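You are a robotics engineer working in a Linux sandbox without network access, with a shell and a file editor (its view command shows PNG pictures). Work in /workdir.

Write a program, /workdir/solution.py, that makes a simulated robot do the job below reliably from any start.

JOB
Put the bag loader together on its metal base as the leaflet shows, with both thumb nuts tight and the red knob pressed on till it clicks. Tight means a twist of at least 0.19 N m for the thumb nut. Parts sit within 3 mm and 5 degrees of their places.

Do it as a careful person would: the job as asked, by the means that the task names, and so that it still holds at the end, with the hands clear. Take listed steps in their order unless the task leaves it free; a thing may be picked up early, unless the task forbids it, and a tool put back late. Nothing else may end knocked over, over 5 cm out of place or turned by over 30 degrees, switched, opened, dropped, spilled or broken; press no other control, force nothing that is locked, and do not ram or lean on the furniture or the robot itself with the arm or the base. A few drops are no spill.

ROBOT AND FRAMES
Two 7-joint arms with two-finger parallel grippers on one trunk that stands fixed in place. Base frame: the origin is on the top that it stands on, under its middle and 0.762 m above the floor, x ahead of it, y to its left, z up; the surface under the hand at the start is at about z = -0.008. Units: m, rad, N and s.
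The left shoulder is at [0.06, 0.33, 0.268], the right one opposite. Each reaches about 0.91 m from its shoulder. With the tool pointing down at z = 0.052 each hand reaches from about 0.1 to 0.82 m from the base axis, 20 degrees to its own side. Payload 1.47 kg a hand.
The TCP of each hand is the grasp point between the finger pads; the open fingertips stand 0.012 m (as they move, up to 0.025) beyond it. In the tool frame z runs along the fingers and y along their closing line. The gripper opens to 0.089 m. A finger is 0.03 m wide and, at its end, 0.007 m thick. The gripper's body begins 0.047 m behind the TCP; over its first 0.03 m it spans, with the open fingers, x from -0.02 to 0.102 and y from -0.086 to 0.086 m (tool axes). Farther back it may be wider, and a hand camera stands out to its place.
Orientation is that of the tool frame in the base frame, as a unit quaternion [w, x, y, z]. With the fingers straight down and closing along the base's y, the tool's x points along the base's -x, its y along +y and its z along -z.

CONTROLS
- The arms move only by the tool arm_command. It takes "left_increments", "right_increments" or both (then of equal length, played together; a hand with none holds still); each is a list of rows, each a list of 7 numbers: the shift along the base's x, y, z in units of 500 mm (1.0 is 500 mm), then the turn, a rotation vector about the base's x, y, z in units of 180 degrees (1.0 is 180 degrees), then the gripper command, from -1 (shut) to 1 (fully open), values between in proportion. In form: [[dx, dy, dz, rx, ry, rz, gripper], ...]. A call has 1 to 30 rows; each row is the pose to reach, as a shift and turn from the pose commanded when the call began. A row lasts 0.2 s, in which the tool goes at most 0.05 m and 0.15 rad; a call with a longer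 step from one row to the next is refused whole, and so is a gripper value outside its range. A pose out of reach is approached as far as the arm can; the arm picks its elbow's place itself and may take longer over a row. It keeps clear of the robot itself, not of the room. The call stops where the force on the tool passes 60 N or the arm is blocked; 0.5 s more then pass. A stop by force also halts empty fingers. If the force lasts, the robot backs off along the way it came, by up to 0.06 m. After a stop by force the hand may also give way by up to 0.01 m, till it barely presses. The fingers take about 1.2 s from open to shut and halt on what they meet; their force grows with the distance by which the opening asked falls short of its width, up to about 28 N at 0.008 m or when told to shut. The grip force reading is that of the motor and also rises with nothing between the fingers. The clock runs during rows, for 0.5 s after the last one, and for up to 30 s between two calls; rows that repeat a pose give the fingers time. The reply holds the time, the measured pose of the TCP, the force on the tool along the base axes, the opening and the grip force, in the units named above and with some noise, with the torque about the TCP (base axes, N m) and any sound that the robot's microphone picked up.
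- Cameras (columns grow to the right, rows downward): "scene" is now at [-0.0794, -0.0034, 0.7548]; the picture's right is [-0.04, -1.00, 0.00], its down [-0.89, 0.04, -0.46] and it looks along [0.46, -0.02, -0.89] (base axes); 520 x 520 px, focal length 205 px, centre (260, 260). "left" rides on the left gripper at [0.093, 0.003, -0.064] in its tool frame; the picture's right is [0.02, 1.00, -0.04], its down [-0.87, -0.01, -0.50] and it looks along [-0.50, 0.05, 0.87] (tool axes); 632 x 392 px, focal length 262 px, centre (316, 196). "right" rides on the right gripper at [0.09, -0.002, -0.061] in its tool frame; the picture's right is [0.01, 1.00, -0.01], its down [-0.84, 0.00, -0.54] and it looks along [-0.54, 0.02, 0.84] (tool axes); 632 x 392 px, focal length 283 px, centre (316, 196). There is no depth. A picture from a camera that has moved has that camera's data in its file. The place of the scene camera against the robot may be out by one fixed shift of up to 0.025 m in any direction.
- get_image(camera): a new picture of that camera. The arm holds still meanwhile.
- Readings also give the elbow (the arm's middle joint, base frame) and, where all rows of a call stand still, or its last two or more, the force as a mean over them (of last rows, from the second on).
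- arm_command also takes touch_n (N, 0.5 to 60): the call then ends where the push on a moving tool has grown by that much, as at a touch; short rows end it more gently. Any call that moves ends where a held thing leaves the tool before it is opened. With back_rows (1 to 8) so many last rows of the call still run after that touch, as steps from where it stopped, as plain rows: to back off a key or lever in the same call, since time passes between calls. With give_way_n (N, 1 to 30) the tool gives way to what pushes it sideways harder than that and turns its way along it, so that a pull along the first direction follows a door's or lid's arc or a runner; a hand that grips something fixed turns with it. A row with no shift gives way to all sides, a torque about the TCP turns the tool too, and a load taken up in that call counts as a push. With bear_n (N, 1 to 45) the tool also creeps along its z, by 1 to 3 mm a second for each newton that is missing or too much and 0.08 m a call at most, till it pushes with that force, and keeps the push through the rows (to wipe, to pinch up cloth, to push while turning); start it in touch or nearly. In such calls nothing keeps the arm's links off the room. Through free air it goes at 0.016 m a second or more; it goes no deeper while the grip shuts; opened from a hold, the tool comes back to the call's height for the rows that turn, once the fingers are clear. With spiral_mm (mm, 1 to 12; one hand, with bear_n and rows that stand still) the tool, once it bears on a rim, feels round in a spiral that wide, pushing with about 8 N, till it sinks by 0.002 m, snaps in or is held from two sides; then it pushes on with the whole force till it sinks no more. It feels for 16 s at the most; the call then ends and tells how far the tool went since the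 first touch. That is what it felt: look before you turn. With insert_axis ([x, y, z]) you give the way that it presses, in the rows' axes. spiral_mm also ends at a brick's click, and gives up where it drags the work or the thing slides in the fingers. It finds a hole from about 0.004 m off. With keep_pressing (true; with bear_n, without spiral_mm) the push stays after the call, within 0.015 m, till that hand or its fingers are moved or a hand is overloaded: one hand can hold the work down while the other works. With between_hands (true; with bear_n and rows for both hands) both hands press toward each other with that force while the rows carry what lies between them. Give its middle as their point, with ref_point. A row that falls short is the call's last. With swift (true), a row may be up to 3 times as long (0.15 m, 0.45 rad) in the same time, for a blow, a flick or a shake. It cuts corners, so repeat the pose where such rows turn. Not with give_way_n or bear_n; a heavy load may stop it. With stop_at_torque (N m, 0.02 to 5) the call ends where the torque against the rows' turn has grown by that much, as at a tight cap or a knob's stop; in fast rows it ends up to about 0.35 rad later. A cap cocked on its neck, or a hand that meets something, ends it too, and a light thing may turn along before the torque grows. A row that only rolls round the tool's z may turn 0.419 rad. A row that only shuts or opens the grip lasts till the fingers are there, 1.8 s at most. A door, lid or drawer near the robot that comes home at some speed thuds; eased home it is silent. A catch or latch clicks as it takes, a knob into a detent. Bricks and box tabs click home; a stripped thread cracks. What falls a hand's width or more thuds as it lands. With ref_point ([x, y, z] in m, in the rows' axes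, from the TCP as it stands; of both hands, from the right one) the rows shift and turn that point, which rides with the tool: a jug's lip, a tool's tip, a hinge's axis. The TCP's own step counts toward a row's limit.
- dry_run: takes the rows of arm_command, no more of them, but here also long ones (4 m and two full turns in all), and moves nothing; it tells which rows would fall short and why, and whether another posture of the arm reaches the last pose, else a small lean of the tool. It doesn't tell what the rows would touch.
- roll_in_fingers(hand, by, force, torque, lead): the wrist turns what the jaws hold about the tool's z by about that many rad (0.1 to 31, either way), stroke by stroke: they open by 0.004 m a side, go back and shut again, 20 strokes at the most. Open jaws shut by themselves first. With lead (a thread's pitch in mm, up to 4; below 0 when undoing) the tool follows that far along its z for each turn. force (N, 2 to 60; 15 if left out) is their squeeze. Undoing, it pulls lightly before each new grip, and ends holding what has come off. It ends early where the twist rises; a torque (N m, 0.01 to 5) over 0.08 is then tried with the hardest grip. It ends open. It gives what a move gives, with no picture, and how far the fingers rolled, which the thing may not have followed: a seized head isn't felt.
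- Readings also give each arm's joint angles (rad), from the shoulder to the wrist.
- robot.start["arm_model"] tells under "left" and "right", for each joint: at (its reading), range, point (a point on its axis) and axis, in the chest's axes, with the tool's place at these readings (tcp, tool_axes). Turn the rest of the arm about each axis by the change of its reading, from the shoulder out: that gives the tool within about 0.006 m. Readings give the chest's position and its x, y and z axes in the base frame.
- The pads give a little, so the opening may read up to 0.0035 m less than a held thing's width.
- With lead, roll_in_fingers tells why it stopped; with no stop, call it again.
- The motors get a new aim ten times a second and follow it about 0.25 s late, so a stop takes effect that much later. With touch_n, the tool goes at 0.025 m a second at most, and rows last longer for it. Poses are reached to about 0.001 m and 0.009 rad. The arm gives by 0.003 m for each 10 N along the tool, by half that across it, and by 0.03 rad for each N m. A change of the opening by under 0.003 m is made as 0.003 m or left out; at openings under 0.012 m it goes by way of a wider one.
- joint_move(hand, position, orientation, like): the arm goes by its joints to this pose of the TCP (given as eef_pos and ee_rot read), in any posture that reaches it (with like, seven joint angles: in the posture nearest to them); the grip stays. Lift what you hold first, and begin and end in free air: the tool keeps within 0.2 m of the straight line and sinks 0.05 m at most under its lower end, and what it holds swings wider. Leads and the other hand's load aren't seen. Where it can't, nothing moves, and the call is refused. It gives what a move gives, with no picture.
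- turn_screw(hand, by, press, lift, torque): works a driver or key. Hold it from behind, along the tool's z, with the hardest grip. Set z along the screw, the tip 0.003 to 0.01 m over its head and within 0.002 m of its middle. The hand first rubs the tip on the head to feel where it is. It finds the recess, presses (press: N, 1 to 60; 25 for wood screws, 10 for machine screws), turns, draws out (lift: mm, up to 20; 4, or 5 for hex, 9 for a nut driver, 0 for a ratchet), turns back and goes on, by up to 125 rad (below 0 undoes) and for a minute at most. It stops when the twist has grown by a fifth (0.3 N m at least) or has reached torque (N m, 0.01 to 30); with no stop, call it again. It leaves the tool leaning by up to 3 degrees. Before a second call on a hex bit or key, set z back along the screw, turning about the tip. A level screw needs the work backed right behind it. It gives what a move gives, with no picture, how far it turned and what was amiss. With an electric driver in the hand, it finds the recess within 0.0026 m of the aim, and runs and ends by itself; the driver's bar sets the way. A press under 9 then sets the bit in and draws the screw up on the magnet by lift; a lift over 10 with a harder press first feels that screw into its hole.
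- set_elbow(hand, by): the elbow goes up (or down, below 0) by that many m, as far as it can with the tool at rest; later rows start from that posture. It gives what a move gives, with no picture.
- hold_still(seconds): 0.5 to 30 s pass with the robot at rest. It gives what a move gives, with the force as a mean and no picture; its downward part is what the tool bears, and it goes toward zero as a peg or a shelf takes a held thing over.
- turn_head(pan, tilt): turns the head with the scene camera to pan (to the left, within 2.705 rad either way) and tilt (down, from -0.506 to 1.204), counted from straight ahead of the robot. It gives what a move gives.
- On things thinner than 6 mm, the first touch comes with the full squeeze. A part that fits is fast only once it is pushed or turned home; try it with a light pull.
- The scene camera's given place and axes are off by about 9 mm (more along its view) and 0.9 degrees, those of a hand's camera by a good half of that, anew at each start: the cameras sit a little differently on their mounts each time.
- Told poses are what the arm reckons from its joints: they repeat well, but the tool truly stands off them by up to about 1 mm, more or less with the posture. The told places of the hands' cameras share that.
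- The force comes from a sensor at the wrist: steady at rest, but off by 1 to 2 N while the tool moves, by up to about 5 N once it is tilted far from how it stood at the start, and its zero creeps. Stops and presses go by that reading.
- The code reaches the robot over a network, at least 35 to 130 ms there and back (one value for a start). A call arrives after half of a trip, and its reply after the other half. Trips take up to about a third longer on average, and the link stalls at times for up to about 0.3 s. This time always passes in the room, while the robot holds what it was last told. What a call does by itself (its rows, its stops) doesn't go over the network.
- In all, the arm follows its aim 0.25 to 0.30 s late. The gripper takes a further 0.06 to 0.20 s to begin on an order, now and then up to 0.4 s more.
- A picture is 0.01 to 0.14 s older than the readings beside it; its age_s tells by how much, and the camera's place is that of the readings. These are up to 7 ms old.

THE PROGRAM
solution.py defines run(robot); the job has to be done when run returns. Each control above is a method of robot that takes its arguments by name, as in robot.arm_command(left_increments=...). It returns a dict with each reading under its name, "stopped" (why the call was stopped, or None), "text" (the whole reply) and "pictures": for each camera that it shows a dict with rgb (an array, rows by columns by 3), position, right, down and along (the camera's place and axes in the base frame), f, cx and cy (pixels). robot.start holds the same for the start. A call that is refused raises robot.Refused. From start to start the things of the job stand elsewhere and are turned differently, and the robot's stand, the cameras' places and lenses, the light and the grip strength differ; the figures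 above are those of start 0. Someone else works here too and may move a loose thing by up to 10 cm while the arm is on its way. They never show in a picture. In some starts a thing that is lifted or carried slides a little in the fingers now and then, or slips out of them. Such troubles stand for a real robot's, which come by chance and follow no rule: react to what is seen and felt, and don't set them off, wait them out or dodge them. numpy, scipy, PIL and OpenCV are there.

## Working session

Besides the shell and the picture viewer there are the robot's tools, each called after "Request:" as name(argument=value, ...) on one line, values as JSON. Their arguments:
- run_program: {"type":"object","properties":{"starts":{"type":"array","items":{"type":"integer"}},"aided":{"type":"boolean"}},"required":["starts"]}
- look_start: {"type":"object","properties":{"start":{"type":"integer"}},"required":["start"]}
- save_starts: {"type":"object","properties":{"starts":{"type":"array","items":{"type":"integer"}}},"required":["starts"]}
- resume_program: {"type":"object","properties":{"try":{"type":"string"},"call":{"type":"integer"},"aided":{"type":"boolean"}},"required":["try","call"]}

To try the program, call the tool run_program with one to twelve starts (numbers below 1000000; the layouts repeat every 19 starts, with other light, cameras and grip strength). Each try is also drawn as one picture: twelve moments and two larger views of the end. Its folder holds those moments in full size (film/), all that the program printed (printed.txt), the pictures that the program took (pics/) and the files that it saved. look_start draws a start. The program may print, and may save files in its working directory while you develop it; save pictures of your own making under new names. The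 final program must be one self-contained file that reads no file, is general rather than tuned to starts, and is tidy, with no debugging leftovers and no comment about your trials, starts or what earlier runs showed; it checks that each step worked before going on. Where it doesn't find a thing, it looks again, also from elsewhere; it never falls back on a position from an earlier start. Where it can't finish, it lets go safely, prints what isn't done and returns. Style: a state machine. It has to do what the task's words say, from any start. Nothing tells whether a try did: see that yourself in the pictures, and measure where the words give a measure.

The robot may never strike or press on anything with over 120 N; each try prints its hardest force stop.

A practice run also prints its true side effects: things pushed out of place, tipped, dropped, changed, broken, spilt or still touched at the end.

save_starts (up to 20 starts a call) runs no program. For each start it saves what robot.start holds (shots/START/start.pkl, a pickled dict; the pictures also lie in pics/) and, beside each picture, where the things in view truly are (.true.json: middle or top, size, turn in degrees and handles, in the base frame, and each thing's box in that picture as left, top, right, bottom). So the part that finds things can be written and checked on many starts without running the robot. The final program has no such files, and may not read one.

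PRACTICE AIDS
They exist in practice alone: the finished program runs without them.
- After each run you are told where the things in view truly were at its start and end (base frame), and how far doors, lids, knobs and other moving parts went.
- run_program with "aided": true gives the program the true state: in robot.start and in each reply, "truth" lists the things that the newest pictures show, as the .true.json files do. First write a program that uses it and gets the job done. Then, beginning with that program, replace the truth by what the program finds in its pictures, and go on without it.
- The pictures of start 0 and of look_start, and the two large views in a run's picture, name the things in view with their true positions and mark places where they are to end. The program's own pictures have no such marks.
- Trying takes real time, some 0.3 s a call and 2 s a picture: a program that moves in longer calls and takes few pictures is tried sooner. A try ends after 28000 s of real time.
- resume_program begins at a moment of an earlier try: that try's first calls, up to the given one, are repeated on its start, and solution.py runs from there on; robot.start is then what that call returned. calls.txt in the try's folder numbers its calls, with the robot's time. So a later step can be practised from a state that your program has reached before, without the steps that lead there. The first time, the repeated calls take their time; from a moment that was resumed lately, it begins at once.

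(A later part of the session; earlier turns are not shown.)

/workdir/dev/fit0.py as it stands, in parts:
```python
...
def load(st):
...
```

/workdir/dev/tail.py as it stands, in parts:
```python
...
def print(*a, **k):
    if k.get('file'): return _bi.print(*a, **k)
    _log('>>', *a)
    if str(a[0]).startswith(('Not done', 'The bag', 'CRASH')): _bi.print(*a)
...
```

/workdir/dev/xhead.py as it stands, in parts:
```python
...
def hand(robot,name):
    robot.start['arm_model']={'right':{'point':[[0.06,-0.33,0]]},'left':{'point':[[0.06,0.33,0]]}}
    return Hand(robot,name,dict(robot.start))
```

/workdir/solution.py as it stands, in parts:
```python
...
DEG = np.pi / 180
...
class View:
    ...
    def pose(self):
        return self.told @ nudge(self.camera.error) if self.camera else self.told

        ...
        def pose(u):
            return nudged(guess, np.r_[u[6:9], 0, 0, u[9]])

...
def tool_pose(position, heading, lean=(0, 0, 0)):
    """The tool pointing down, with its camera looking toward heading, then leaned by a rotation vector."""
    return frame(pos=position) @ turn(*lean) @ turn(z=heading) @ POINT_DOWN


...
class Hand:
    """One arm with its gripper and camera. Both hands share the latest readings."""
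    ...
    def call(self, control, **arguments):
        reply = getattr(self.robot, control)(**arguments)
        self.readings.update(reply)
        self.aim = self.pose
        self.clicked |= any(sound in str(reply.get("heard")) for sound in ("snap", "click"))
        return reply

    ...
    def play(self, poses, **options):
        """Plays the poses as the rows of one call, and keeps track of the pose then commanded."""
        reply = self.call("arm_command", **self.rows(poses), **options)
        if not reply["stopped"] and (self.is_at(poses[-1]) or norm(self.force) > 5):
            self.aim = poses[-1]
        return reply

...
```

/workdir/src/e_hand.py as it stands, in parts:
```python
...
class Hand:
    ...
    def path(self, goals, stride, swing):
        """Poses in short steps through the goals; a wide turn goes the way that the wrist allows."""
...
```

Request:
run_program(starts=[1,5,7,9,10,11,12,13,14,15,16,17], aided=true)

```text
start 1: the program ran to its end; ended at 970 s after 375 calls; force stops 0; side effects: none; picture: runs/018_start1/film.png
truly, at the start (base frame, m): nose plate middle [0.479, 0.019, 0.017], turned 108.0 degrees; guide rail middle [0.285, 0.173, 0.012], turned -107.0 degrees; guide rail middle [0.223, 0.074, 0.012], turned -73.0 degrees; bridge bar middle [0.349, -0.167, 0.015], turned 91.0 degrees; pusher block middle [0.366, 0.126, 0.019], turned -176.0 degrees; thumb nut middle [0.253, -0.304, 0.003], turned -121.0 degrees; thumb nut middle [0.228, -0.118, 0.004], turned 153.0 degrees; pusher knob middle [0.427, -0.224, 0.016], turned 173.0 degrees; loader base middle [0.346, -0.034, 0.036], turned -79.0 degrees; bag loader kitting board middle [0.372, -0.009, 0.005], turned -79.0 degrees;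 bag loader leaflet middle [0.641, 0.042, 0.118], turned -81.0 degrees
truly, at the end (base frame, m): nose plate middle [0.341, -0.01, 0.034], turned -79.0 degrees; guide rail middle [0.385, -0.027, 0.041], turned -79.0 degrees; guide rail middle [0.307, -0.042, 0.041], turned -79.0 degrees; bridge bar middle [0.338, 0.001, 0.053], turned 101.0 degrees; pusher block middle [0.352, -0.062, 0.052], turned -80.0 degrees; thumb nut middle [0.378, 0.008, 0.065], turned -75.0 degrees; thumb nut middle [0.3, -0.007, 0.065], turned 75.0 degrees; pusher knob middle [0.352, -0.062, 0.069], turned 178.0 degrees
The bag loader is put together.

start 5: the program ran to its end; ended at 944 s after 389 calls; force stops 0; side effects: none; picture: runs/018_start5/film.png
truly, at the start (base frame, m): nose plate middle [0.378, -0.074, 0.012], turned 85.0 degrees; guide rail middle [0.251, 0.138, 0.008], turned -178.0 degrees; guide rail middle [0.306, 0.064, 0.008], turned -21.0 degrees; bridge bar middle [0.224, -0.201, 0.01], turned 106.0 degrees; pusher block middle [0.379, -0.202, 0.014], turned 35.0 degrees; thumb nut middle [0.313, -0.251, 0.007], turned 124.0 degrees; thumb nut middle [0.213, -0.336, 0.0], turned 133.0 degrees; pusher knob middle [0.345, -0.319, 0.011], turned 1.0 degrees; bag loader leaflet middle [0.532, -0.089, 0.102], turned -94.0 degrees; loader base middle [0.257, -0.088, 0.029], turned -94.0 degrees; bag loader kitting board middle [0.286, -0.072, 0.001], turned -94.0 degrees
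truly, at the end (base frame, m): nose plate middle [0.259, -0.065, 0.028], turned -95.0 degrees; guide rail middle [0.221, -0.086, 0.034], turned -94.0 degrees; guide rail middle [0.293, -0.091, 0.034], turned 85.0 degrees; bridge bar middle [0.259, -0.056, 0.045], turned 86.0 degrees; pusher block middle [0.255, -0.113, 0.044], turned 86.0 degrees; thumb nut middle [0.295, -0.059, 0.055], turned 119.0 degrees; thumb nut middle [0.223, -0.053, 0.055], turned 58.0 degrees; pusher knob middle [0.255, -0.113, 0.06], turned 63.0 degrees
The bag loader is put together.

start 7: the program ran to its end; ended at 1033 s after 400 calls; force stops 0; side effects: none; picture: runs/018_start7/film.png
truly, at the start (base frame, m): nose plate middle [0.368, 0.012, 0.021], turned 72.0 degrees; guide rail middle [0.128, -0.058, 0.015], turned -170.0 degrees; guide rail middle [0.181, 0.159, 0.016], turned 148.0 degrees; bridge bar middle [0.219, -0.119, 0.019], turned -63.0 degrees; pusher block middle [0.342, -0.175, 0.023], turned -152.0 degrees; thumb nut middle [0.402, -0.17, 0.015], turned -123.0 degrees; thumb nut middle [0.204, -0.264, 0.008], turned 16.0 degrees; pusher knob middle [0.277, -0.167, 0.02], turned -62.0 degrees; bag loader leaflet middle [0.526, -0.02, 0.124], turned -87.0 degrees; loader base middle [0.245, -0.014, 0.039], turned -87.0 degrees; bag loader kitting board middle [0.271, 0.006, 0.009], turned -87.0 degrees
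truly, at the end (base frame, m): nose plate middle [0.243, 0.009, 0.038], turned -86.0 degrees; guide rail middle [0.209, -0.016, 0.044], turned -86.0 degrees; guide rail middle [0.28, -0.012, 0.044], turned 93.0 degrees; bridge bar middle [0.242, 0.019, 0.056], turned -86.0 degrees; pusher block middle [0.247, -0.039, 0.055], turned 93.0 degrees; thumb nut middle [0.278, 0.02, 0.068], turned -79.0 degrees; thumb nut middle [0.207, 0.016, 0.068], turned 100.0 degrees; pusher knob middle [0.247, -0.039, 0.072], turned -19.0 degrees
The bag loader is put together.

start 9: the program ran to its end; ended at 864 s after 352 calls; force stops 0; side effects: none; picture: runs/018_start9/film.png
truly, at the start (base frame, m): nose plate middle [0.458, -0.003, 0.019], turned 98.0 degrees; guide rail middle [0.347, 0.271, 0.014], turned 33.0 degrees; guide rail middle [0.218, 0.142, 0.014], turned 97.0 degrees; bridge bar middle [0.293, -0.148, 0.017], turned -90.0 degrees; pusher block middle [0.426, -0.139, 0.022], turned 147.0 degrees; thumb nut middle [0.463, -0.215, 0.013], turned -44.0 degrees; thumb nut middle [0.337, -0.233, 0.013], turned 49.0 degrees; pusher knob middle [0.488, -0.273, 0.018], turned 141.0 degrees; loader base middle [0.324, -0.028, 0.04], turned -90.0 degrees; bag loader kitting board middle [0.354, -0.008, 0.006], turned -90.0 degrees; bag loader leaflet middle [0.64, 0.017, 0.135], turned -92.0 degrees
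truly, at the end (base frame, m): nose plate middle [0.323, -0.002, 0.038], turned -90.0 degrees; guide rail middle [0.362, -0.027, 0.046], turned -90.0 degrees; guide rail middle [0.284, -0.028, 0.046], turned 90.0 degrees; bridge bar middle [0.323, 0.007, 0.06], turned -90.0 degrees; pusher block middle [0.322, -0.056, 0.058], turned 90.0 degrees; thumb nut middle [0.284, 0.008, 0.073], turned -49.0 degrees; thumb nut middle [0.362, 0.007, 0.073], turned 74.0 degrees; pusher knob middle [0.322, -0.056, 0.078], turned -92.0 degrees
The bag loader is put together.

start 10: the program ran to its end; ended at 873 s after 354 calls; force stops 0; side effects: none; picture: runs/018_start10/film.png
truly, at the start (base frame, m): nose plate middle [0.462, 0.113, 0.016], turned -85.0 degrees; guide rail middle [0.244, 0.108, 0.01], turned 105.0 degrees; guide rail middle [0.253, 0.355, 0.01], turned -100.0 degrees; bridge bar middle [0.313, -0.04, 0.014], turned 116.0 degrees; pusher block middle [0.512, -0.044, 0.018], turned 14.0 degrees; thumb nut middle [0.432, -0.187, 0.0], turned 179.0 degrees; thumb nut middle [0.239, -0.209, 0.0], turned 46.0 degrees; pusher knob middle [0.394, -0.047, 0.015], turned 33.0 degrees; loader base middle [0.331, 0.076, 0.037], turned -85.0 degrees; bag loader leaflet middle [0.641, 0.11, 0.135], turned -84.0 degrees; bag loader kitting board middle [0.358, 0.098, 0.002], turned -85.0 degrees
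truly, at the end (base frame, m): nose plate middle [0.33, 0.1, 0.035], turned -85.0 degrees; guide rail middle [0.368, 0.079, 0.042], turned 95.0 degrees; guide rail middle [0.294, 0.073, 0.042], turned 95.0 degrees; bridge bar middle [0.329, 0.109, 0.056], turned 95.0 degrees; pusher block middle [0.335, 0.049, 0.055], turned 95.0 degrees; thumb nut middle [0.365, 0.113, 0.069], turned 138.0 degrees; thumb nut middle [0.291, 0.106, 0.069], turned 19.0 degrees; pusher knob middle [0.335, 0.049, 0.075], turned 37.0 degrees
The bag loader is put together.

start 11: the program ran to its end; ended at 1005 s after 436 calls; force stops 0; side effects: none; picture: runs/018_start11/film.png
truly, at the start (base frame, m): nose plate middle [0.408, 0.027, 0.014], turned 72.0 degrees; guide rail middle [0.398, 0.308, 0.009], turned -160.0 degrees; guide rail middle [0.202, 0.268, 0.008], turned 168.0 degrees; bridge bar middle [0.22, -0.066, 0.012], turned 89.0 degrees; pusher block middle [0.391, 0.218, 0.016], turned 117.0 degrees; thumb nut middle [0.079, -0.202, 0.0], turned 152.0 degrees; thumb nut middle [0.286, 0.16, 0.008], turned -74.0 degrees; pusher knob middle [0.305, -0.159, 0.013], turned 61.0 degrees; bag loader leaflet middle [0.587, 0.025, 0.117], turned -102.0 degrees; loader base middle [0.279, 0.041, 0.033], turned -105.0 degrees; bag loader kitting board middle [0.312, 0.053, 0.002], turned -105.0 degrees
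truly, at the end (base frame, m): nose plate middle [0.285, 0.065, 0.031], turned -104.0 degrees; guide rail middle [0.316, 0.031, 0.038], turned 76.0 degrees; guide rail middle [0.241, 0.05, 0.038], turned 76.0 degrees; bridge bar middle [0.288, 0.075, 0.05], turned 76.0 degrees; pusher block middle [0.273, 0.014, 0.049], turned 74.0 degrees; thumb nut middle [0.25, 0.084, 0.061], turned -146.0 degrees; thumb nut middle [0.325, 0.065, 0.061], turned -87.0 degrees; pusher knob middle [0.273, 0.014, 0.066], turned 74.0 degrees
The bag loader is put together.

start 12: the program ran to its end; ended at 864 s after 362 calls; force stops 0; side effects: none; picture: runs/018_start12/film.png
truly, at the start (base frame, m): nose plate middle [0.432, 0.054, 0.015], turned -72.0 degrees; guide rail middle [0.24, 0.183, 0.011], turned -77.0 degrees; guide rail middle [0.354, 0.292, 0.011], turned 145.0 degrees; bridge bar middle [0.261, -0.046, 0.014], turned -102.0 degrees; pusher block middle [0.323, -0.119, 0.017], turned -4.0 degrees; thumb nut middle [0.427, -0.177, 0.01], turned -49.0 degrees; thumb nut middle [0.196, -0.183, 0.003], turned -68.0 degrees; pusher knob middle [0.398, -0.136, 0.014], turned 127.0 degrees; bag loader kitting board middle [0.337, 0.066, 0.005], turned -99.0 degrees; loader base middle [0.308, 0.052, 0.032], turned -99.0 degrees; bag loader leaflet middle [0.589, 0.047, 0.108], turned -99.0 degrees
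truly, at the end (base frame, m): nose plate middle [0.31, 0.075, 0.03], turned -99.0 degrees; guide rail middle [0.342, 0.048, 0.036], turned -98.0 degrees; guide rail middle [0.274, 0.057, 0.036], turned 82.0 degrees; bridge bar middle [0.312, 0.083, 0.047], turned -98.0 degrees; pusher block middle [0.304, 0.029, 0.046], turned -99.0 degrees; thumb nut middle [0.278, 0.088, 0.057], turned 171.0 degrees; thumb nut middle [0.346, 0.078, 0.057], turned 171.0 degrees; pusher knob middle [0.304, 0.029, 0.061], turned 150.0 degrees
The bag loader is put together.

start 13: the program ran to its end; ended at 1133 s after 451 calls; force stops 0; side effects: none; picture: runs/018_start13/film.png
truly, at the start (base frame, m): nose plate middle [0.368, -0.014, 0.011], turned 88.0 degrees; guide rail middle [0.338, 0.215, 0.007], turned 175.0 degrees; guide rail middle [0.217, 0.149, 0.007], turned 69.0 degrees; bridge bar middle [0.195, -0.106, 0.009], turned -133.0 degrees; pusher block middle [0.352, -0.132, 0.013], turned -68.0 degrees; thumb nut middle [0.33, -0.247, 0.006], turned -64.0 degrees; thumb nut middle [0.252, 0.106, 0.006], turned -144.0 degrees; pusher knob middle [0.259, -0.153, 0.01], turned 99.0 degrees; bag loader leaflet middle [0.504, -0.104, 0.098], turned -103.0 degrees; loader base middle [0.24, -0.006, 0.028], turned -102.0 degrees; bag loader kitting board middle [0.27, 0.006, 0.001], turned -102.0 degrees
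truly, at the end (base frame, m): nose plate middle [0.244, 0.016, 0.026], turned -102.0 degrees; guide rail middle [0.205, 0.001, 0.032], turned 78.0 degrees; guide rail middle [0.274, -0.014, 0.032], turned 78.0 degrees; bridge bar middle [0.246, 0.025, 0.042], turned -102.0 degrees; pusher block middle [0.234, -0.031, 0.041], turned -102.0 degrees; thumb nut middle [0.211, 0.033, 0.052], turned -34.0 degrees; thumb nut middle [0.281, 0.018, 0.052], turned -64.0 degrees; pusher knob middle [0.234, -0.031, 0.057], turned 111.0 degrees
The bag loader is put together.

start 14: the program ran to its end; ended at 83 s after 39 calls; force stops 0; side effects: pressed on wall return with the arm or base; picture: runs/018_start14/film.png
truly, at the start (base frame, m): nose plate middle [0.409, -0.066, 0.013], turned -104.0 degrees; guide rail middle [0.189, 0.034, 0.009], turned -99.0 degrees; guide rail middle [0.356, 0.152, 0.009], turned -9.0 degrees; bridge bar middle [0.267, -0.193, 0.011], turned 96.0 degrees; pusher block middle [0.317, 0.057, 0.015], turned 92.0 degrees; thumb nut middle [0.268, -0.344, 0.0], turned -118.0 degrees; thumb nut middle [0.38, -0.2, 0.008], turned -136.0 degrees; pusher knob middle [0.26, -0.236, 0.012], turned -178.0 degrees; bag loader leaflet middle [0.574, -0.057, 0.104], turned -91.0 degrees; loader base middle [0.284, -0.083, 0.031], turned -91.0 degrees; bag loader kitting board middle [0.312, -0.065, 0.002], turned -91.0 degrees
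truly, at the end (base frame, m): nose plate middle [0.409, -0.066, 0.013], turned -104.0 degrees; guide rail middle [0.189, 0.034, 0.009], turned -99.0 degrees; guide rail middle [0.356, 0.152, 0.009], turned -9.0 degrees; bridge bar middle [0.267, -0.193, 0.011], turned 96.0 degrees; pusher block middle [0.317, 0.057, 0.015], turned 92.0 degrees; thumb nut middle [0.268, -0.344, 0.0], turned -118.0 degrees; thumb nut middle [0.38, -0.2, 0.008], turned -136.0 degrees; pusher knob middle [0.26, -0.236, 0.012], turned -178.0 degrees
Not done: nose plate, guide rail, guide rail, bridge bar, thumb nut, thumb nut, pusher block, red knob

start 15: the program ran to its end; ended at 934 s after 365 calls; force stops 0; side effects: none; picture: runs/018_start15/film.png
truly, at the start (base frame, m): nose plate middle [0.339, -0.003, 0.019], turned -78.0 degrees; guide rail middle [0.21, 0.249, 0.014], turned 157.0 degrees; guide rail middle [0.178, 0.078, 0.014], turned 6.0 degrees; bridge bar middle [0.182, -0.113, 0.017], turned 83.0 degrees; pusher block middle [0.285, -0.138, 0.022], turned -58.0 degrees; thumb nut middle [0.354, -0.208, 0.013], turned -133.0 degrees; thumb nut middle [0.356, -0.109, 0.013], turned -28.0 degrees; pusher knob middle [0.116, -0.033, 0.018], turned -99.0 degrees; bag loader leaflet middle [0.496, -0.017, 0.126], turned -93.0 degrees; bag loader kitting board middle [0.244, -0.003, 0.007], turned -93.0 degrees; loader base middle [0.215, -0.02, 0.039], turned -93.0 degrees
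truly, at the end (base frame, m): nose plate middle [0.216, 0.004, 0.037], turned -93.0 degrees; guide rail middle [0.178, -0.017, 0.044], turned -93.0 degrees; guide rail middle [0.251, -0.021, 0.044], turned 87.0 degrees; bridge bar middle [0.216, 0.014, 0.057], turned 87.0 degrees; pusher block middle [0.213, -0.044, 0.056], turned -93.0 degrees; thumb nut middle [0.18, 0.015, 0.07], turned 94.0 degrees; thumb nut middle [0.253, 0.012, 0.07], turned -178.0 degrees; pusher knob middle [0.213, -0.044, 0.075], turned -138.0 degrees
The bag loader is put together.

start 16: the program ran to its end; ended at 792 s after 318 calls; force stops 0; side effects: none; picture: runs/018_start16/film.png
truly, at the start (base frame, m): nose plate middle [0.423, -0.049, 0.012], turned 96.0 degrees; guide rail middle [0.251, 0.18, 0.008], turned 114.0 degrees; guide rail middle [0.182, 0.076, 0.006], turned -44.0 degrees; bridge bar middle [0.238, -0.169, 0.01], turned 108.0 degrees; pusher block middle [0.405, 0.119, 0.014], turned -16.0 degrees; thumb nut middle [0.336, -0.196, 0.007], turned 40.0 degrees; thumb nut middle [0.166, -0.104, 0.007], turned -106.0 degrees; pusher knob middle [0.16, -0.162, 0.011], turned -160.0 degrees; bag loader leaflet middle [0.573, -0.087, 0.106], turned -101.0 degrees; bag loader kitting board middle [0.323, -0.037, 0.001], turned -101.0 degrees; loader base middle [0.291, -0.05, 0.03], turned -101.0 degrees
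truly, at the end (base frame, m): nose plate middle [0.296, -0.028, 0.028], turned -102.0 degrees; guide rail middle [0.328, -0.057, 0.034], turned 78.0 degrees; guide rail middle [0.254, -0.043, 0.034], turned -101.0 degrees; bridge bar middle [0.297, -0.018, 0.046], turned 78.0 degrees; pusher block middle [0.286, -0.077, 0.045], turned -102.0 degrees; thumb nut middle [0.261, -0.01, 0.057], turned 65.0 degrees; thumb nut middle [0.334, -0.025, 0.057], turned -120.0 degrees; pusher knob middle [0.286, -0.077, 0.061], turned -145.0 degrees
The bag loader is put together.

start 17: the program ran to its end; ended at 84 s after 39 calls; force stops 0; side effects: pressed on wall return with the arm or base; picture: runs/018_start17/film.png
truly, at the start (base frame, m): nose plate middle [0.371, -0.034, 0.022], turned 103.0 degrees; guide rail middle [0.133, 0.121, 0.017], turned -139.0 degrees; guide rail middle [0.227, 0.187, 0.017], turned -6.0 degrees; bridge bar middle [0.243, -0.191, 0.02], turned 67.0 degrees; pusher block middle [0.323, -0.168, 0.025], turned 45.0 degrees; thumb nut middle [0.171, -0.347, 0.007], turned 152.0 degrees; thumb nut middle [0.268, 0.034, 0.016], turned -138.0 degrees; pusher knob middle [0.362, -0.244, 0.021], turned -31.0 degrees; bag loader leaflet middle [0.52, -0.015, 0.137], turned -84.0 degrees; bag loader kitting board middle [0.269, -0.05, 0.009], turned -83.0 degrees; loader base middle [0.244, -0.072, 0.043], turned -83.0 degrees
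truly, at the end (base frame, m): nose plate middle [0.371, -0.034, 0.022], turned 103.0 degrees; guide rail middle [0.133, 0.121, 0.017], turned -139.0 degrees; guide rail middle [0.227, 0.187, 0.017], turned -6.0 degrees; bridge bar middle [0.243, -0.191, 0.02], turned 67.0 degrees; pusher block middle [0.323, -0.168, 0.025], turned 45.0 degrees; thumb nut middle [0.171, -0.347, 0.007], turned 152.0 degrees; thumb nut middle [0.268, 0.034, 0.016], turned -138.0 degrees; pusher knob middle [0.362, -0.244, 0.021], turned -31.0 degrees
Not done: nose plate, guide rail, guide rail, bridge bar, thumb nut, thumb nut, pusher block, red knob
```

```bash
cd /workdir && python3 dev/sum.py 018 | cut -c1-420; head -14 runs/018_start14/log.txt | cut -c1-250; head -8 runs/018_start17/log.txt | cut -c1-250
```

```text
018_start1 n374 cpu52  0FCSCSipcnk 1ipcnk 2ipcnk 3ipcnk 4ipcnkWk 5ipcnkWk 6ipcnkQVQV 7ipcnkPk 8END | JUDGE 1 1 1 2 0 0 1 2
018_start10 n353 cpu57  0FCSCSipcnk 1ipcnk 2ipcnk 3ipcnk 4ipcnkWk 5ipcnkWk 6ipcDipcnk 7ipcnkPk 8END | JUDGE 1 1 1 1 1 1 2 2
018_start11 n435 cpu77  0FCSCSipcnk 1ipcnk 2ipRipcRVipcnk 3ipcnk 4ipcnkWk 5SSipcnkWk 6ipcnk 7ipcnnnkPkQVQVQV 8END | 122:DROP; 140:DROP; JUDGE 1 1 1!a180 1 1 1 1 1
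018_start12 n361 cpu52  0FCSCSipcnk 1ipcnk 2ipcnk 3ipcnk 4ipcnkWk 5ipcnkWk 6ipcnk 7ipcnnkPkQV 8END | JUDGE 1 1 2 1 1 1 2 2
018_start13 n450 cpu67  0FCSCSipcnk 1ipcnk 2ipcnk 3ipcnk 4ipcnkWk 5SSipRiipcnkWk 6ipcRVipcnkQVQVQVQV 7ipcnkPkQV 8END | 236:thumb nut has moved; 309:DROP; JUDGE 1 1 1 1 1 1 0 0
018_start14 n38 cpu10  0FCSCRCRCRCRCRCRCRCRCRCRCEND | 27:arm was blocked (forearm on something outside); 28:arm was blocked (forearm on something outside); 29:arm was blocked (forearm on something outside); 30:arm was blocked (forearm on something outside); 31:arm was blocked (forearm on something outside); 32:arm was blocked (forearm on something outside); 33:arm was blocked (forearm on something outside); 34:arm wa
018_start15 n364 cpu60  0FCSCSipcnk 1ipcnk 2ipcnk 3ipcnDVipcnk 4ipcnkWk 5ipcnkWk 6ipcnk 7ipcnkPk 8END | JUDGE 1 1 0 0 1 1 1 2
018_start16 n317 cpu64  0FCSCSipcnk 1ipcnk 2ipcnk 3ipcnk 4ipcnkWk 5ipcnkWk 6ipcnk 7ipcnk 8END | JUDGE 2 1 1 1 1 1 1 1
018_start17 n38 cpu9  0FCSCRCRCRCRCRCRCRCRCRCRCEND | 27:arm was blocked (forearm on something outside); 28:arm was blocked (forearm on something outside); 29:arm was blocked (forearm on something outside); 30:arm was blocked (forearm on something outside); 31:arm was blocked (forearm on something outside); 32:arm was blocked (forearm on something outside); 33:arm was blocked (forearm on something outside); 34:arm was
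018_start5 n388 cpu62  0FCSCSipcnk 1ipcRVipcnk 2ipcnk 3ipcnk 4ipcRViipcnkWk 5ipcnkWk 6ipcnk 7ipcnkPk 8END | 97:DROP; 207:DROP; JUDGE 0 1 1 0 1 1 1 1
018_start7 n399 cpu80  0FCSCSipcnk 1ipcnk 2ipcnk 3ipcnk 4ipcnkWk 5ipcRVipcRViipcnkWk 6ipcnk 7ipcnkPk 8END | 234:DROP; 257:DROP; JUDGE 0 1 1 2 1 1 1 1
018_start9 n351 cpu65  0FCSCSipcnk 1ipcnk 2ipcnk 3ipcnk 4ipcnkWk 5ipcnkWk 6ipcnk 7ipcnkPkQV 8END | JUDGE 1 1 0 0 0 1 1 1
== find_base 0 cpu 0
1 t5  l n23 d[-159.5  324.1  -34. ]  p [279.7 470.6 259.5] F [-0.4, 0.4, 0.0] w88.8 g0 q7 -0.8 
2 t10  r n23 d[-167.2 -259.1  -48.1]  p [ 279.6 -469.9  259.9] F [0.2, 0.2, -0.2] w88.8 g0 q7 -0.5 
3 img scene
== calibrate_hand 0 cpu 1
4 dry l ok
5 t16  l n18 d[ -14. -572.  -30.]  p [ 265.7 -102.2  230.4] F [-0.4, 0.0, 0.0] w88.8 g0 q7 1.2 
6 img left
7 dry l ok
8 t19  l n12 d[   8.3   -9.8 -100. ]  p [ 274.2 -112.4  130.2] F [-0.7, 0.2, 0.3] w88.8 g0 q7 2.7 
9 img left
10 dry l ok
11 t22  l n12 d[-8.3  9.8  0. ]  p [ 265.5 -101.7  130.3] F [-0.7, -0.2, 0.3] w88.8 g0 q7 1.5 
12 img left
== find_base 0 cpu 0
1 t5  l n23 d[-90.8 344.8 -57.7]  p [279.6 470.1 260.1] F [-0.2, -0.1, 0.0] w88.8 g0 q7 -0.9 
2 t10  r n23 d[-118.7 -235.   -69.1]  p [ 279.9 -470.5  259.7] F [0.7, -0.5, 0.5] w88.8 g0 q7 -0.7 
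3 img scene
== calibrate_hand 0 cpu 1
4 dry l ok
5 t16  l n17 d[ -42. -556.  -30.]  p [237.  -86.9 230.4] F [-0.2, 0.1, 0.0] w88.8 g0 q7 0.7 
6 img left
```

View /workdir/runs/018_start14/film.png

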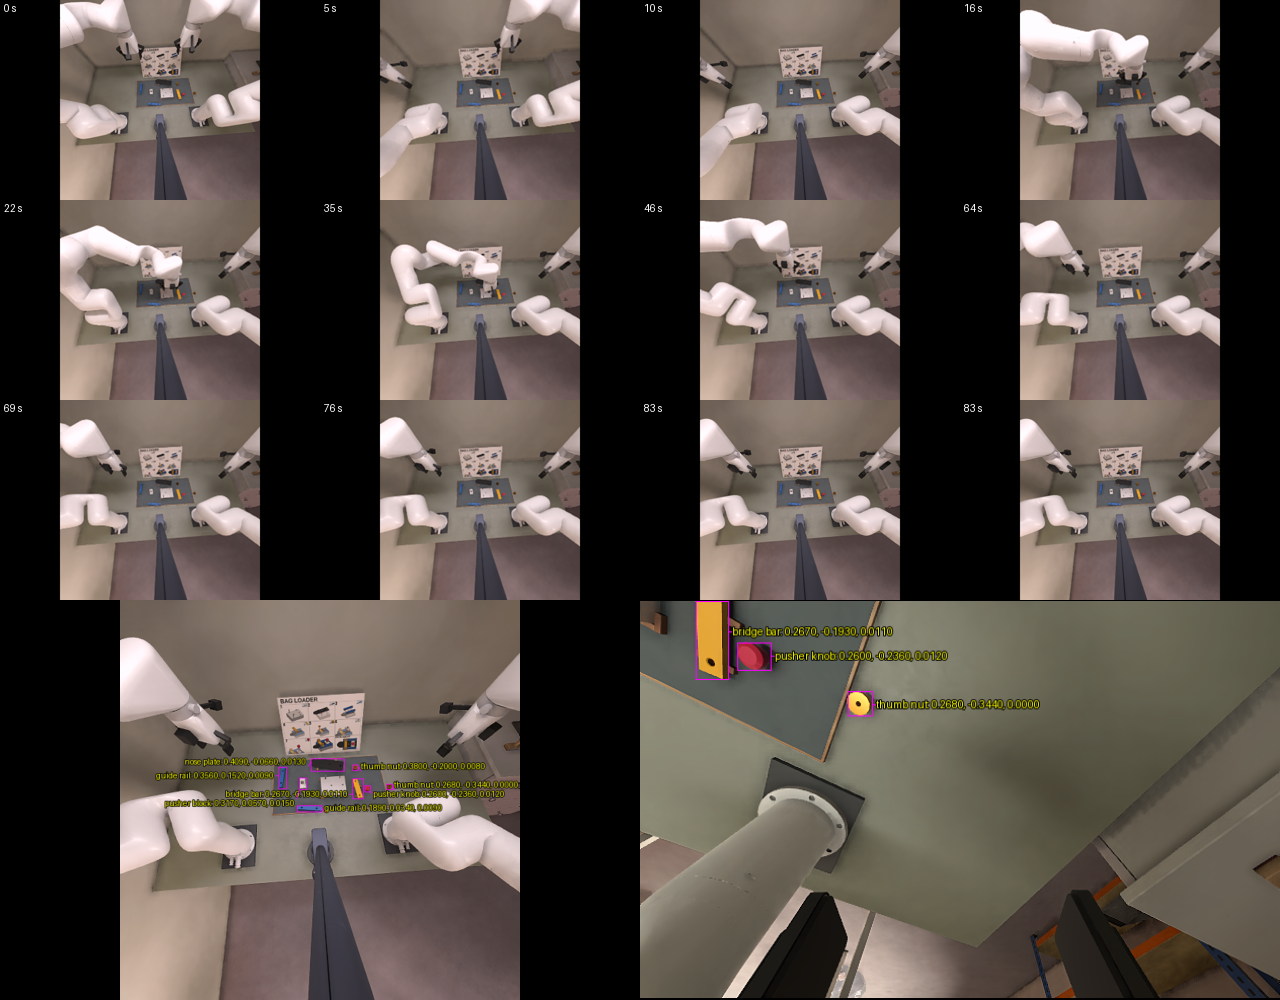

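```bash
cd /workdir && cat > dev/t24.py <<'E'
import pickle,glob,sys,os,numpy as np
np.set_printoptions(precision=2,suppress=True,linewidth=170)
if len(sys.argv)>2:
    rec=pickle.load(open('/workdir/runs/'+sys.argv[1]+'/rec.pkl','rb')); h=sys.argv[2]
    for n,(name,kw,r) in enumerate(rec):
        if int(sys.argv[3])<=n<=int(sys.argv[4]) and isinstance(r,dict) and 'time' in r and name!='dry_run' and (n==0 or h+'_increments' in kw or kw.get('hand')==h): print(n,np.array(r[h+'_eef_pos']),'elb',np.array(r[h+'_elbow']),np.array(r[h+'_joint angles']),(r.get('stopped') or '')[:60])
else:
  for d in sorted(glob.glob('/workdir/runs/'+sys.argv[1]+'*')):
    rec=pickle.load(open(d+'/rec.pkl','rb')); s=os.path.basename(d)
    for h,sg in(('left',1),('right',-1)):
        R=[(n,r) for n,(name,kw,r) in enumerate(rec) if isinstance(r,dict) and 'time' in r and name!='dry_run']
        E=np.array([r[h+'_elbow'] for n,r in R]); k=(sg*E[:,1]).argmax(); s+=' | %s n%d %s minx %.2f minz %.2f'%(h[0],R[k][0],E[k],E[:,0].min(),E[:,2].min())
    print(s)
E
python3 dev/t24.py 018; python3 dev/t24.py 018_start14 left 0 29; python3 dev/t24.py 018_start17 left 24 28;  python3 dev/t24.py 018_start16 left 0 28; python3 -c "
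import pickle; s=pickle.load(open('/workdir/shots/14/start.pkl','rb')); print(s['arm_model']['left'])"
```

```text
018_start1 | l n0 [0.04 0.47 0.53] minx -0.14 minz 0.48 | r n170 [ 0.04 -0.58  0.43] minx -0.14 minz 0.43
018_start10 | l n0 [-0.01  0.44  0.54] minx -0.13 minz 0.47 | r n51 [-0.07 -0.59  0.32] minx -0.13 minz 0.32
018_start11 | l n252 [-0.06  0.39  0.53] minx -0.16 minz 0.41 | r n254 [-0.13 -0.51  0.41] minx -0.13 minz 0.41
018_start12 | l n0 [0.05 0.47 0.53] minx -0.14 minz 0.49 | r n361 [-0.14 -0.41  0.47] minx -0.14 minz 0.47
018_start13 | l n173 [0.07 0.44 0.54] minx -0.14 minz 0.46 | r n397 [-0.02 -0.4   0.54] minx -0.14 minz 0.47
018_start14 | l n27 [0.08 0.57 0.44] minx -0.12 minz 0.41 | r n0 [ 0.11 -0.47  0.53] minx -0.14 minz 0.46
018_start15 | l n0 [0.04 0.38 0.56] minx -0.13 minz 0.45 | r n0 [ 0.04 -0.46  0.54] minx -0.19 minz 0.40
018_start16 | l n130 [-0.1   0.57  0.35] minx -0.12 minz 0.35 | r n168 [-0.08 -0.41  0.52] minx -0.14 minz 0.47
018_start17 | l n28 [-0.01  0.56  0.44] minx -0.12 minz 0.43 | r n0 [ 0.03 -0.45  0.54] minx -0.13 minz 0.49
018_start5 | l n2 [-0.12  0.31  0.51] minx -0.12 minz 0.48 | r n374 [-0.03 -0.38  0.55] minx -0.16 minz 0.38
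018_start7 | l n0 [0.05 0.34 0.56] minx -0.14 minz 0.43 | r n0 [ 0.03 -0.46  0.53] minx -0.20 minz 0.40
018_start9 | l n139 [-0.05  0.6   0.3 ] minx -0.11 minz 0.30 | r n0 [ 0.04 -0.45  0.54] minx -0.14 minz 0.48
0 [0.44 0.15 0.29] elb [0.06 0.35 0.56] [ 0.83 -0.21 -0.35  2.06 -0.07  1.28 -2.63] 
1 [0.28 0.47 0.26] elb [-0.12  0.32  0.5 ] [-0.13 -0.82 -0.33  2.58 -0.25  1.36 -0.83] 
5 [ 0.27 -0.1   0.23] elb [0.12 0.29 0.56] [-0.17  0.13  1.35  1.99 -0.15  1.13  1.24] 
8 [ 0.27 -0.11  0.13] elb [0.17 0.26 0.54] [ 0.25  0.31  0.92  2.09 -0.32  0.89  2.75] 
11 [ 0.27 -0.1   0.13] elb [0.19 0.28 0.53] [-0.02  0.41  1.22  2.13 -0.48  0.92  1.47] 
14 [ 0.27 -0.09  0.13] elb [0.25 0.31 0.49] [-0.19  0.67  1.43  2.12 -0.77  1.06  0.26] 
17 [ 0.29 -0.1   0.13] elb [0.31 0.32 0.43] [-0.18  0.96  1.54  2.05 -1.03  1.28 -1.19] 
19 [ 0.29 -0.1   0.13] elb [0.31 0.32 0.43] [-0.18  0.96  1.54  2.05 -1.03  1.28 -1.19] 
20 [ 0.28 -0.1   0.07] elb [0.32 0.31 0.41] [-0.13  1.02  1.4   2.09 -1.14  1.18 -1.14] 
21 [ 0.28 -0.1   0.05] elb [0.32 0.31 0.41] [-0.11  1.03  1.37  2.09 -1.17  1.15 -1.13] stopped in row 12 (left hand): the force on the tool changed
22 [ 0.28 -0.1   0.14] elb [0.3  0.32 0.44] [-0.19  0.94  1.57  2.04 -1.    1.3  -1.19] 
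24 [0.36 0.06 0.24] elb [0.15 0.43 0.53] [-1.16  0.53  2.07  2.21 -0.49  1.24  0.99] 
25 [0.37 0.07 0.25] elb [0.15 0.43 0.53] [-1.2   0.52  2.09  2.2  -0.47  1.26  1.1 ] 
27 [0.33 0.24 0.26] elb [0.08 0.57 0.44] [-1.64  1.09  2.35  2.47 -0.69  1.58  0.82] stopped in row 9 (left hand): the arm was blocked (forearm o
28 [0.33 0.24 0.26] elb [0.08 0.57 0.44] [-1.64  1.09  2.37  2.47 -0.69  1.59  0.8 ] stopped in row 4 (left hand): the arm was blocked (forearm o
29 [0.34 0.24 0.26] elb [0.08 0.57 0.44] [-1.66  1.09  2.37  2.47 -0.69  1.58  0.79] stopped in row 4 (left hand): the arm was blocked (forearm o
24 [0.3  0.07 0.25] elb [0.09 0.44 0.54] [-1.62  0.51  2.54  2.37 -0.29  1.22  0.95] 
25 [0.3  0.09 0.26] elb [0.07 0.44 0.54] [-1.71  0.54  2.59  2.38 -0.28  1.25  1.17] 
27 [0.3  0.27 0.26] elb [-0.01  0.56  0.45] [-1.99  1.07  2.56  2.58 -0.51  1.54  0.67] stopped in row 9 (left hand): the arm was blocked (forearm o
28 [0.3  0.28 0.27] elb [-0.01  0.56  0.44] [-2.    1.1   2.55  2.57 -0.52  1.57  0.63] stopped in row 4 (left hand): the arm was blocked (forearm o
0 [0.44 0.15 0.25] elb [0.07 0.35 0.57] [ 0.81 -0.18 -0.34  2.18 -0.07  1.14 -2.63] 
1 [0.28 0.47 0.26] elb [-0.12  0.32  0.5 ] [-0.15 -0.82 -0.32  2.58 -0.23  1.36 -0.84] 
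5 [ 0.27 -0.05  0.23] elb [0.01 0.27 0.56] [-0.15 -0.27  1.14  2.14  0.27  1.13  0.85] 
8 [ 0.28 -0.06  0.13] elb [-0.01  0.2   0.52] [-0.7  -0.48  1.69  2.23  0.59  0.95  2.02] 
11 [ 0.27 -0.05  0.13] elb [0.05 0.26 0.56] [-0.72 -0.15  1.78  2.31  0.2   0.81  0.92] 
14 [ 0.28 -0.04  0.13] elb [0.08 0.27 0.56] [-0.84 -0.06  1.88  2.33  0.08  0.8  -0.41] 
17 [ 0.29 -0.05  0.13] elb [0.07 0.25 0.56] [-1.06 -0.12  2.07  2.27  0.15  0.82 -2.05] 
19 [ 0.29 -0.05  0.13] elb [0.07 0.25 0.56] [-1.05 -0.12  2.07  2.27  0.15  0.82 -2.05] 
20 [ 0.29 -0.07  0.07] elb [0.05 0.19 0.53] [-1.22 -0.35  2.26  2.27  0.43  0.69 -2.23] 
21 [ 0.29 -0.07  0.05] elb [0.05 0.18 0.52] [-1.25 -0.39  2.3   2.27  0.48  0.67 -2.27] stopped in row 13 (left hand): the force on the tool changed
22 [ 0.29 -0.07  0.14] elb [0.07 0.25 0.55] [-1.04 -0.15  2.07  2.22  0.18  0.86 -2.05] 
24 [0.4  0.08 0.25] elb [0.1  0.38 0.56] [-1.51  0.3   2.23  2.17 -0.26  1.17  0.65] 
25 [0.4  0.08 0.25] elb [0.1  0.38 0.56] [-1.51  0.3   2.23  2.17 -0.26  1.17  0.65] 
27 [0.28 0.47 0.26] elb [-0.1   0.57  0.35] [-2.28  1.42  2.37  2.49 -0.81  1.89 -0.12] 
{'at': [0.832, -0.20682, -0.34575, 2.05757, -0.07278, 1.2788, -2.62777], 'range': [[-3.05433, 3.05433], [-2.02458, 2.05949], [-3.05433, 3.05433], [-0.05236, 3.15905], [-3.05433, 3.05433], [-1.65806, 3.10669], [-3.05433, 3.05433]], 'point': [[0.06, 0.33, 0.0], [0.06, 0.33, 0.0], [0.0195, 0.3745, 0.2868], [0.0652, 0.3507, 0.2969], [0.373, 0.1834, 0.2727], [0.373, 0.1834, 0.2727], [0.4392, 0.146, 0.1757]], 'axis': [[0.0, 0.0, -1.0], [0.7393, 0.6734, 0.0], [0.1382, -0.1518, -0.9787], [0.4723, 0.8787, -0.0696], [-0.8341, 0.471, 0.287], [0.4917, 0.8708, 0.0], [-0.0008, 0.0004, 1.0]], 'slides': [False, False, False, False, False, False, False], 'tcp': [0.4394, 0.1459, 0.0259],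 'tool_axes': [[-1.0, 0.0003, -0.0008], [0.0003, 1.0, -0.0004], [0.0008, -0.0004, -1.0]]}
```

```bash
cd /workdir && cat dev/xhead.py && sed -n 20,30p runs/018_start14/calls.txt | cut -c1-120; cat src/*.py dev/xhead.py > solution.py && cat >> solution.py <<'E'
def run(robot):
    h=Hand(robot,'left',dict(robot.start)) if 'arm_model' in robot.start else hand(robot,'left')
    def sh(t,r=None): print(t,round(h.readings['time'],1),(h.pose[:3,3]*1000).round(1),np.round(h.readings['left_elbow'],3),np.round(h.readings['left_joint angles'],2),r and r['stopped'], r and [l for l in r['text'].split('\n') if 'elbow' in l and not l.startswith(('left_','right_'))])
    sh('start')
    sh('up',h.call('set_elbow',hand='left',by=0.2))
    sh('up',h.call('set_elbow',hand='left',by=0.2))
    goal=tool_pose((0.305,0.42,0.26),150*DEG)
    P=h.path([goal],0.035,0.135)
    for k in range(0,len(P),3):
        sh('go',h.play(P[k:k+3]))
        if h.readings['left_elbow'][1]>0.41: sh('up',h.call('set_elbow',hand='left',by=0.2))
E
```

```text
import re
def show(h,r,tag=''):
    ex=' | '.join(l for l in r['text'].split('\n') if not re.match(r'^(time|left_|right_|chest|head pan|(left|right) joints allow|taken)',l))
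    print(tag,(h.pose[:3,3]*1000).round(1),'tilt%.1f yaw%.1f w%.1f'%(180-tilt_of(h.pose)/DEG,yaw_of(h.pose)/DEG,h.opening/MM),h.force,r[h.name+'_torque'][2],ex[:250])
    return r
def hand(robot,name):
    robot.start['arm_model']={'right':{'point':[[0.06,-0.33,0]]},'left':{'point':[[0.06,0.33,0]]}}
    return Hand(robot,name,dict(robot.start))
20 35.2 s arm_command
21 38.1 s arm_command
22 39.5 s arm_command
23 39.6 s dry_run
24 46.0 s arm_command
25 47.1 s arm_command
26 47.2 s get_image
27 56.9 s arm_command
28 59.3 s arm_command
29 61.7 s arm_command
30 64.1 s arm_command
```

Request:
resume_program(try="018_start14", call=25, aided=true)

```text
start 14: the program ran to its end; ended at 59 s after 10 calls; force stops 0; side effects: none; picture: runs/019_start14/film.png
truly, at the start (base frame, m): nose plate middle [0.409, -0.066, 0.013], turned -104.0 degrees; guide rail middle [0.189, 0.034, 0.009], turned -99.0 degrees; guide rail middle [0.356, 0.152, 0.009], turned -9.0 degrees; bridge bar middle [0.267, -0.193, 0.011], turned 96.0 degrees; pusher block middle [0.317, 0.057, 0.015], turned 92.0 degrees; thumb nut middle [0.268, -0.344, 0.0], turned -118.0 degrees; thumb nut middle [0.38, -0.2, 0.008], turned -136.0 degrees; pusher knob middle [0.26, -0.236, 0.012], turned -178.0 degrees; bag loader leaflet middle [0.574, -0.057, 0.104], turned -91.0 degrees; loader base middle [0.284, -0.083, 0.031], turned -91.0 degrees; bag loader kitting board middle [0.312, -0.065, 0.002], turned -91.0 degrees
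truly, at the end (base frame, m): nose plate middle [0.409, -0.066, 0.013], turned -104.0 degrees; guide rail middle [0.189, 0.034, 0.009], turned -99.0 degrees; guide rail middle [0.356, 0.152, 0.009], turned -9.0 degrees; bridge bar middle [0.267, -0.193, 0.011], turned 96.0 degrees; pusher block middle [0.317, 0.057, 0.015], turned 92.0 degrees; thumb nut middle [0.268, -0.344, 0.0], turned -118.0 degrees; thumb nut middle [0.38, -0.2, 0.008], turned -136.0 degrees; pusher knob middle [0.26, -0.236, 0.012], turned -178.0 degrees
start 47.1 [366.1  65.7 246.6] [0.147 0.428 0.535] [-1.2   0.52  2.09  2.2  -0.48  1.26  1.1 ] None None
up 48.4 [365.7  65.5 246.8] [0.086 0.379 0.56 ] [-1.7   0.29  2.48  2.22 -0.2   1.16  0.87] None []
up 49.3 [365.7  65.4 246.8] [0.086 0.379 0.56 ] [-1.7   0.3   2.48  2.22 -0.2   1.16  0.87] None []
go 50.6 [349.  162.4 249.8] [0.054 0.468 0.532] [-1.84  0.61  2.5   2.41 -0.37  1.26  0.71] None []
up 51.8 [349.  162.1 250.2] [0.015 0.422 0.548] [-2.2   0.51  2.79  2.42 -0.18  1.21  0.54] None []
go 53.0 [332.6 258.8 253.7] [-0.031  0.484  0.506] [-2.24  0.8   2.65  2.54 -0.36  1.34  0.33] None []
up 54.1 [332.7 258.7 253.9] [-0.057  0.432  0.522] [-2.52  0.72  2.85  2.55 -0.2   1.29  0.17] None []
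go 55.3 [315.5 355.5 257.4] [-0.095  0.477  0.476] [-2.51  0.95  2.61  2.58 -0.43  1.44 -0.08] None []
up 56.4 [316.2 355.2 257.5] [-0.11   0.398  0.503] [-2.85  0.83  2.85  2.6  -0.22  1.35 -0.3 ] None []
go 57.4 [304.8 420.7 260.3] [-0.121  0.444  0.475] [-2.71  0.95  2.58  2.56 -0.44  1.46 -0.4 ] None []
up 58.5 [305.  420.3 260.1] [-0.118  0.362  0.505] [-3.06  0.82  2.81  2.58 -0.24  1.36 -0.62] None []
```

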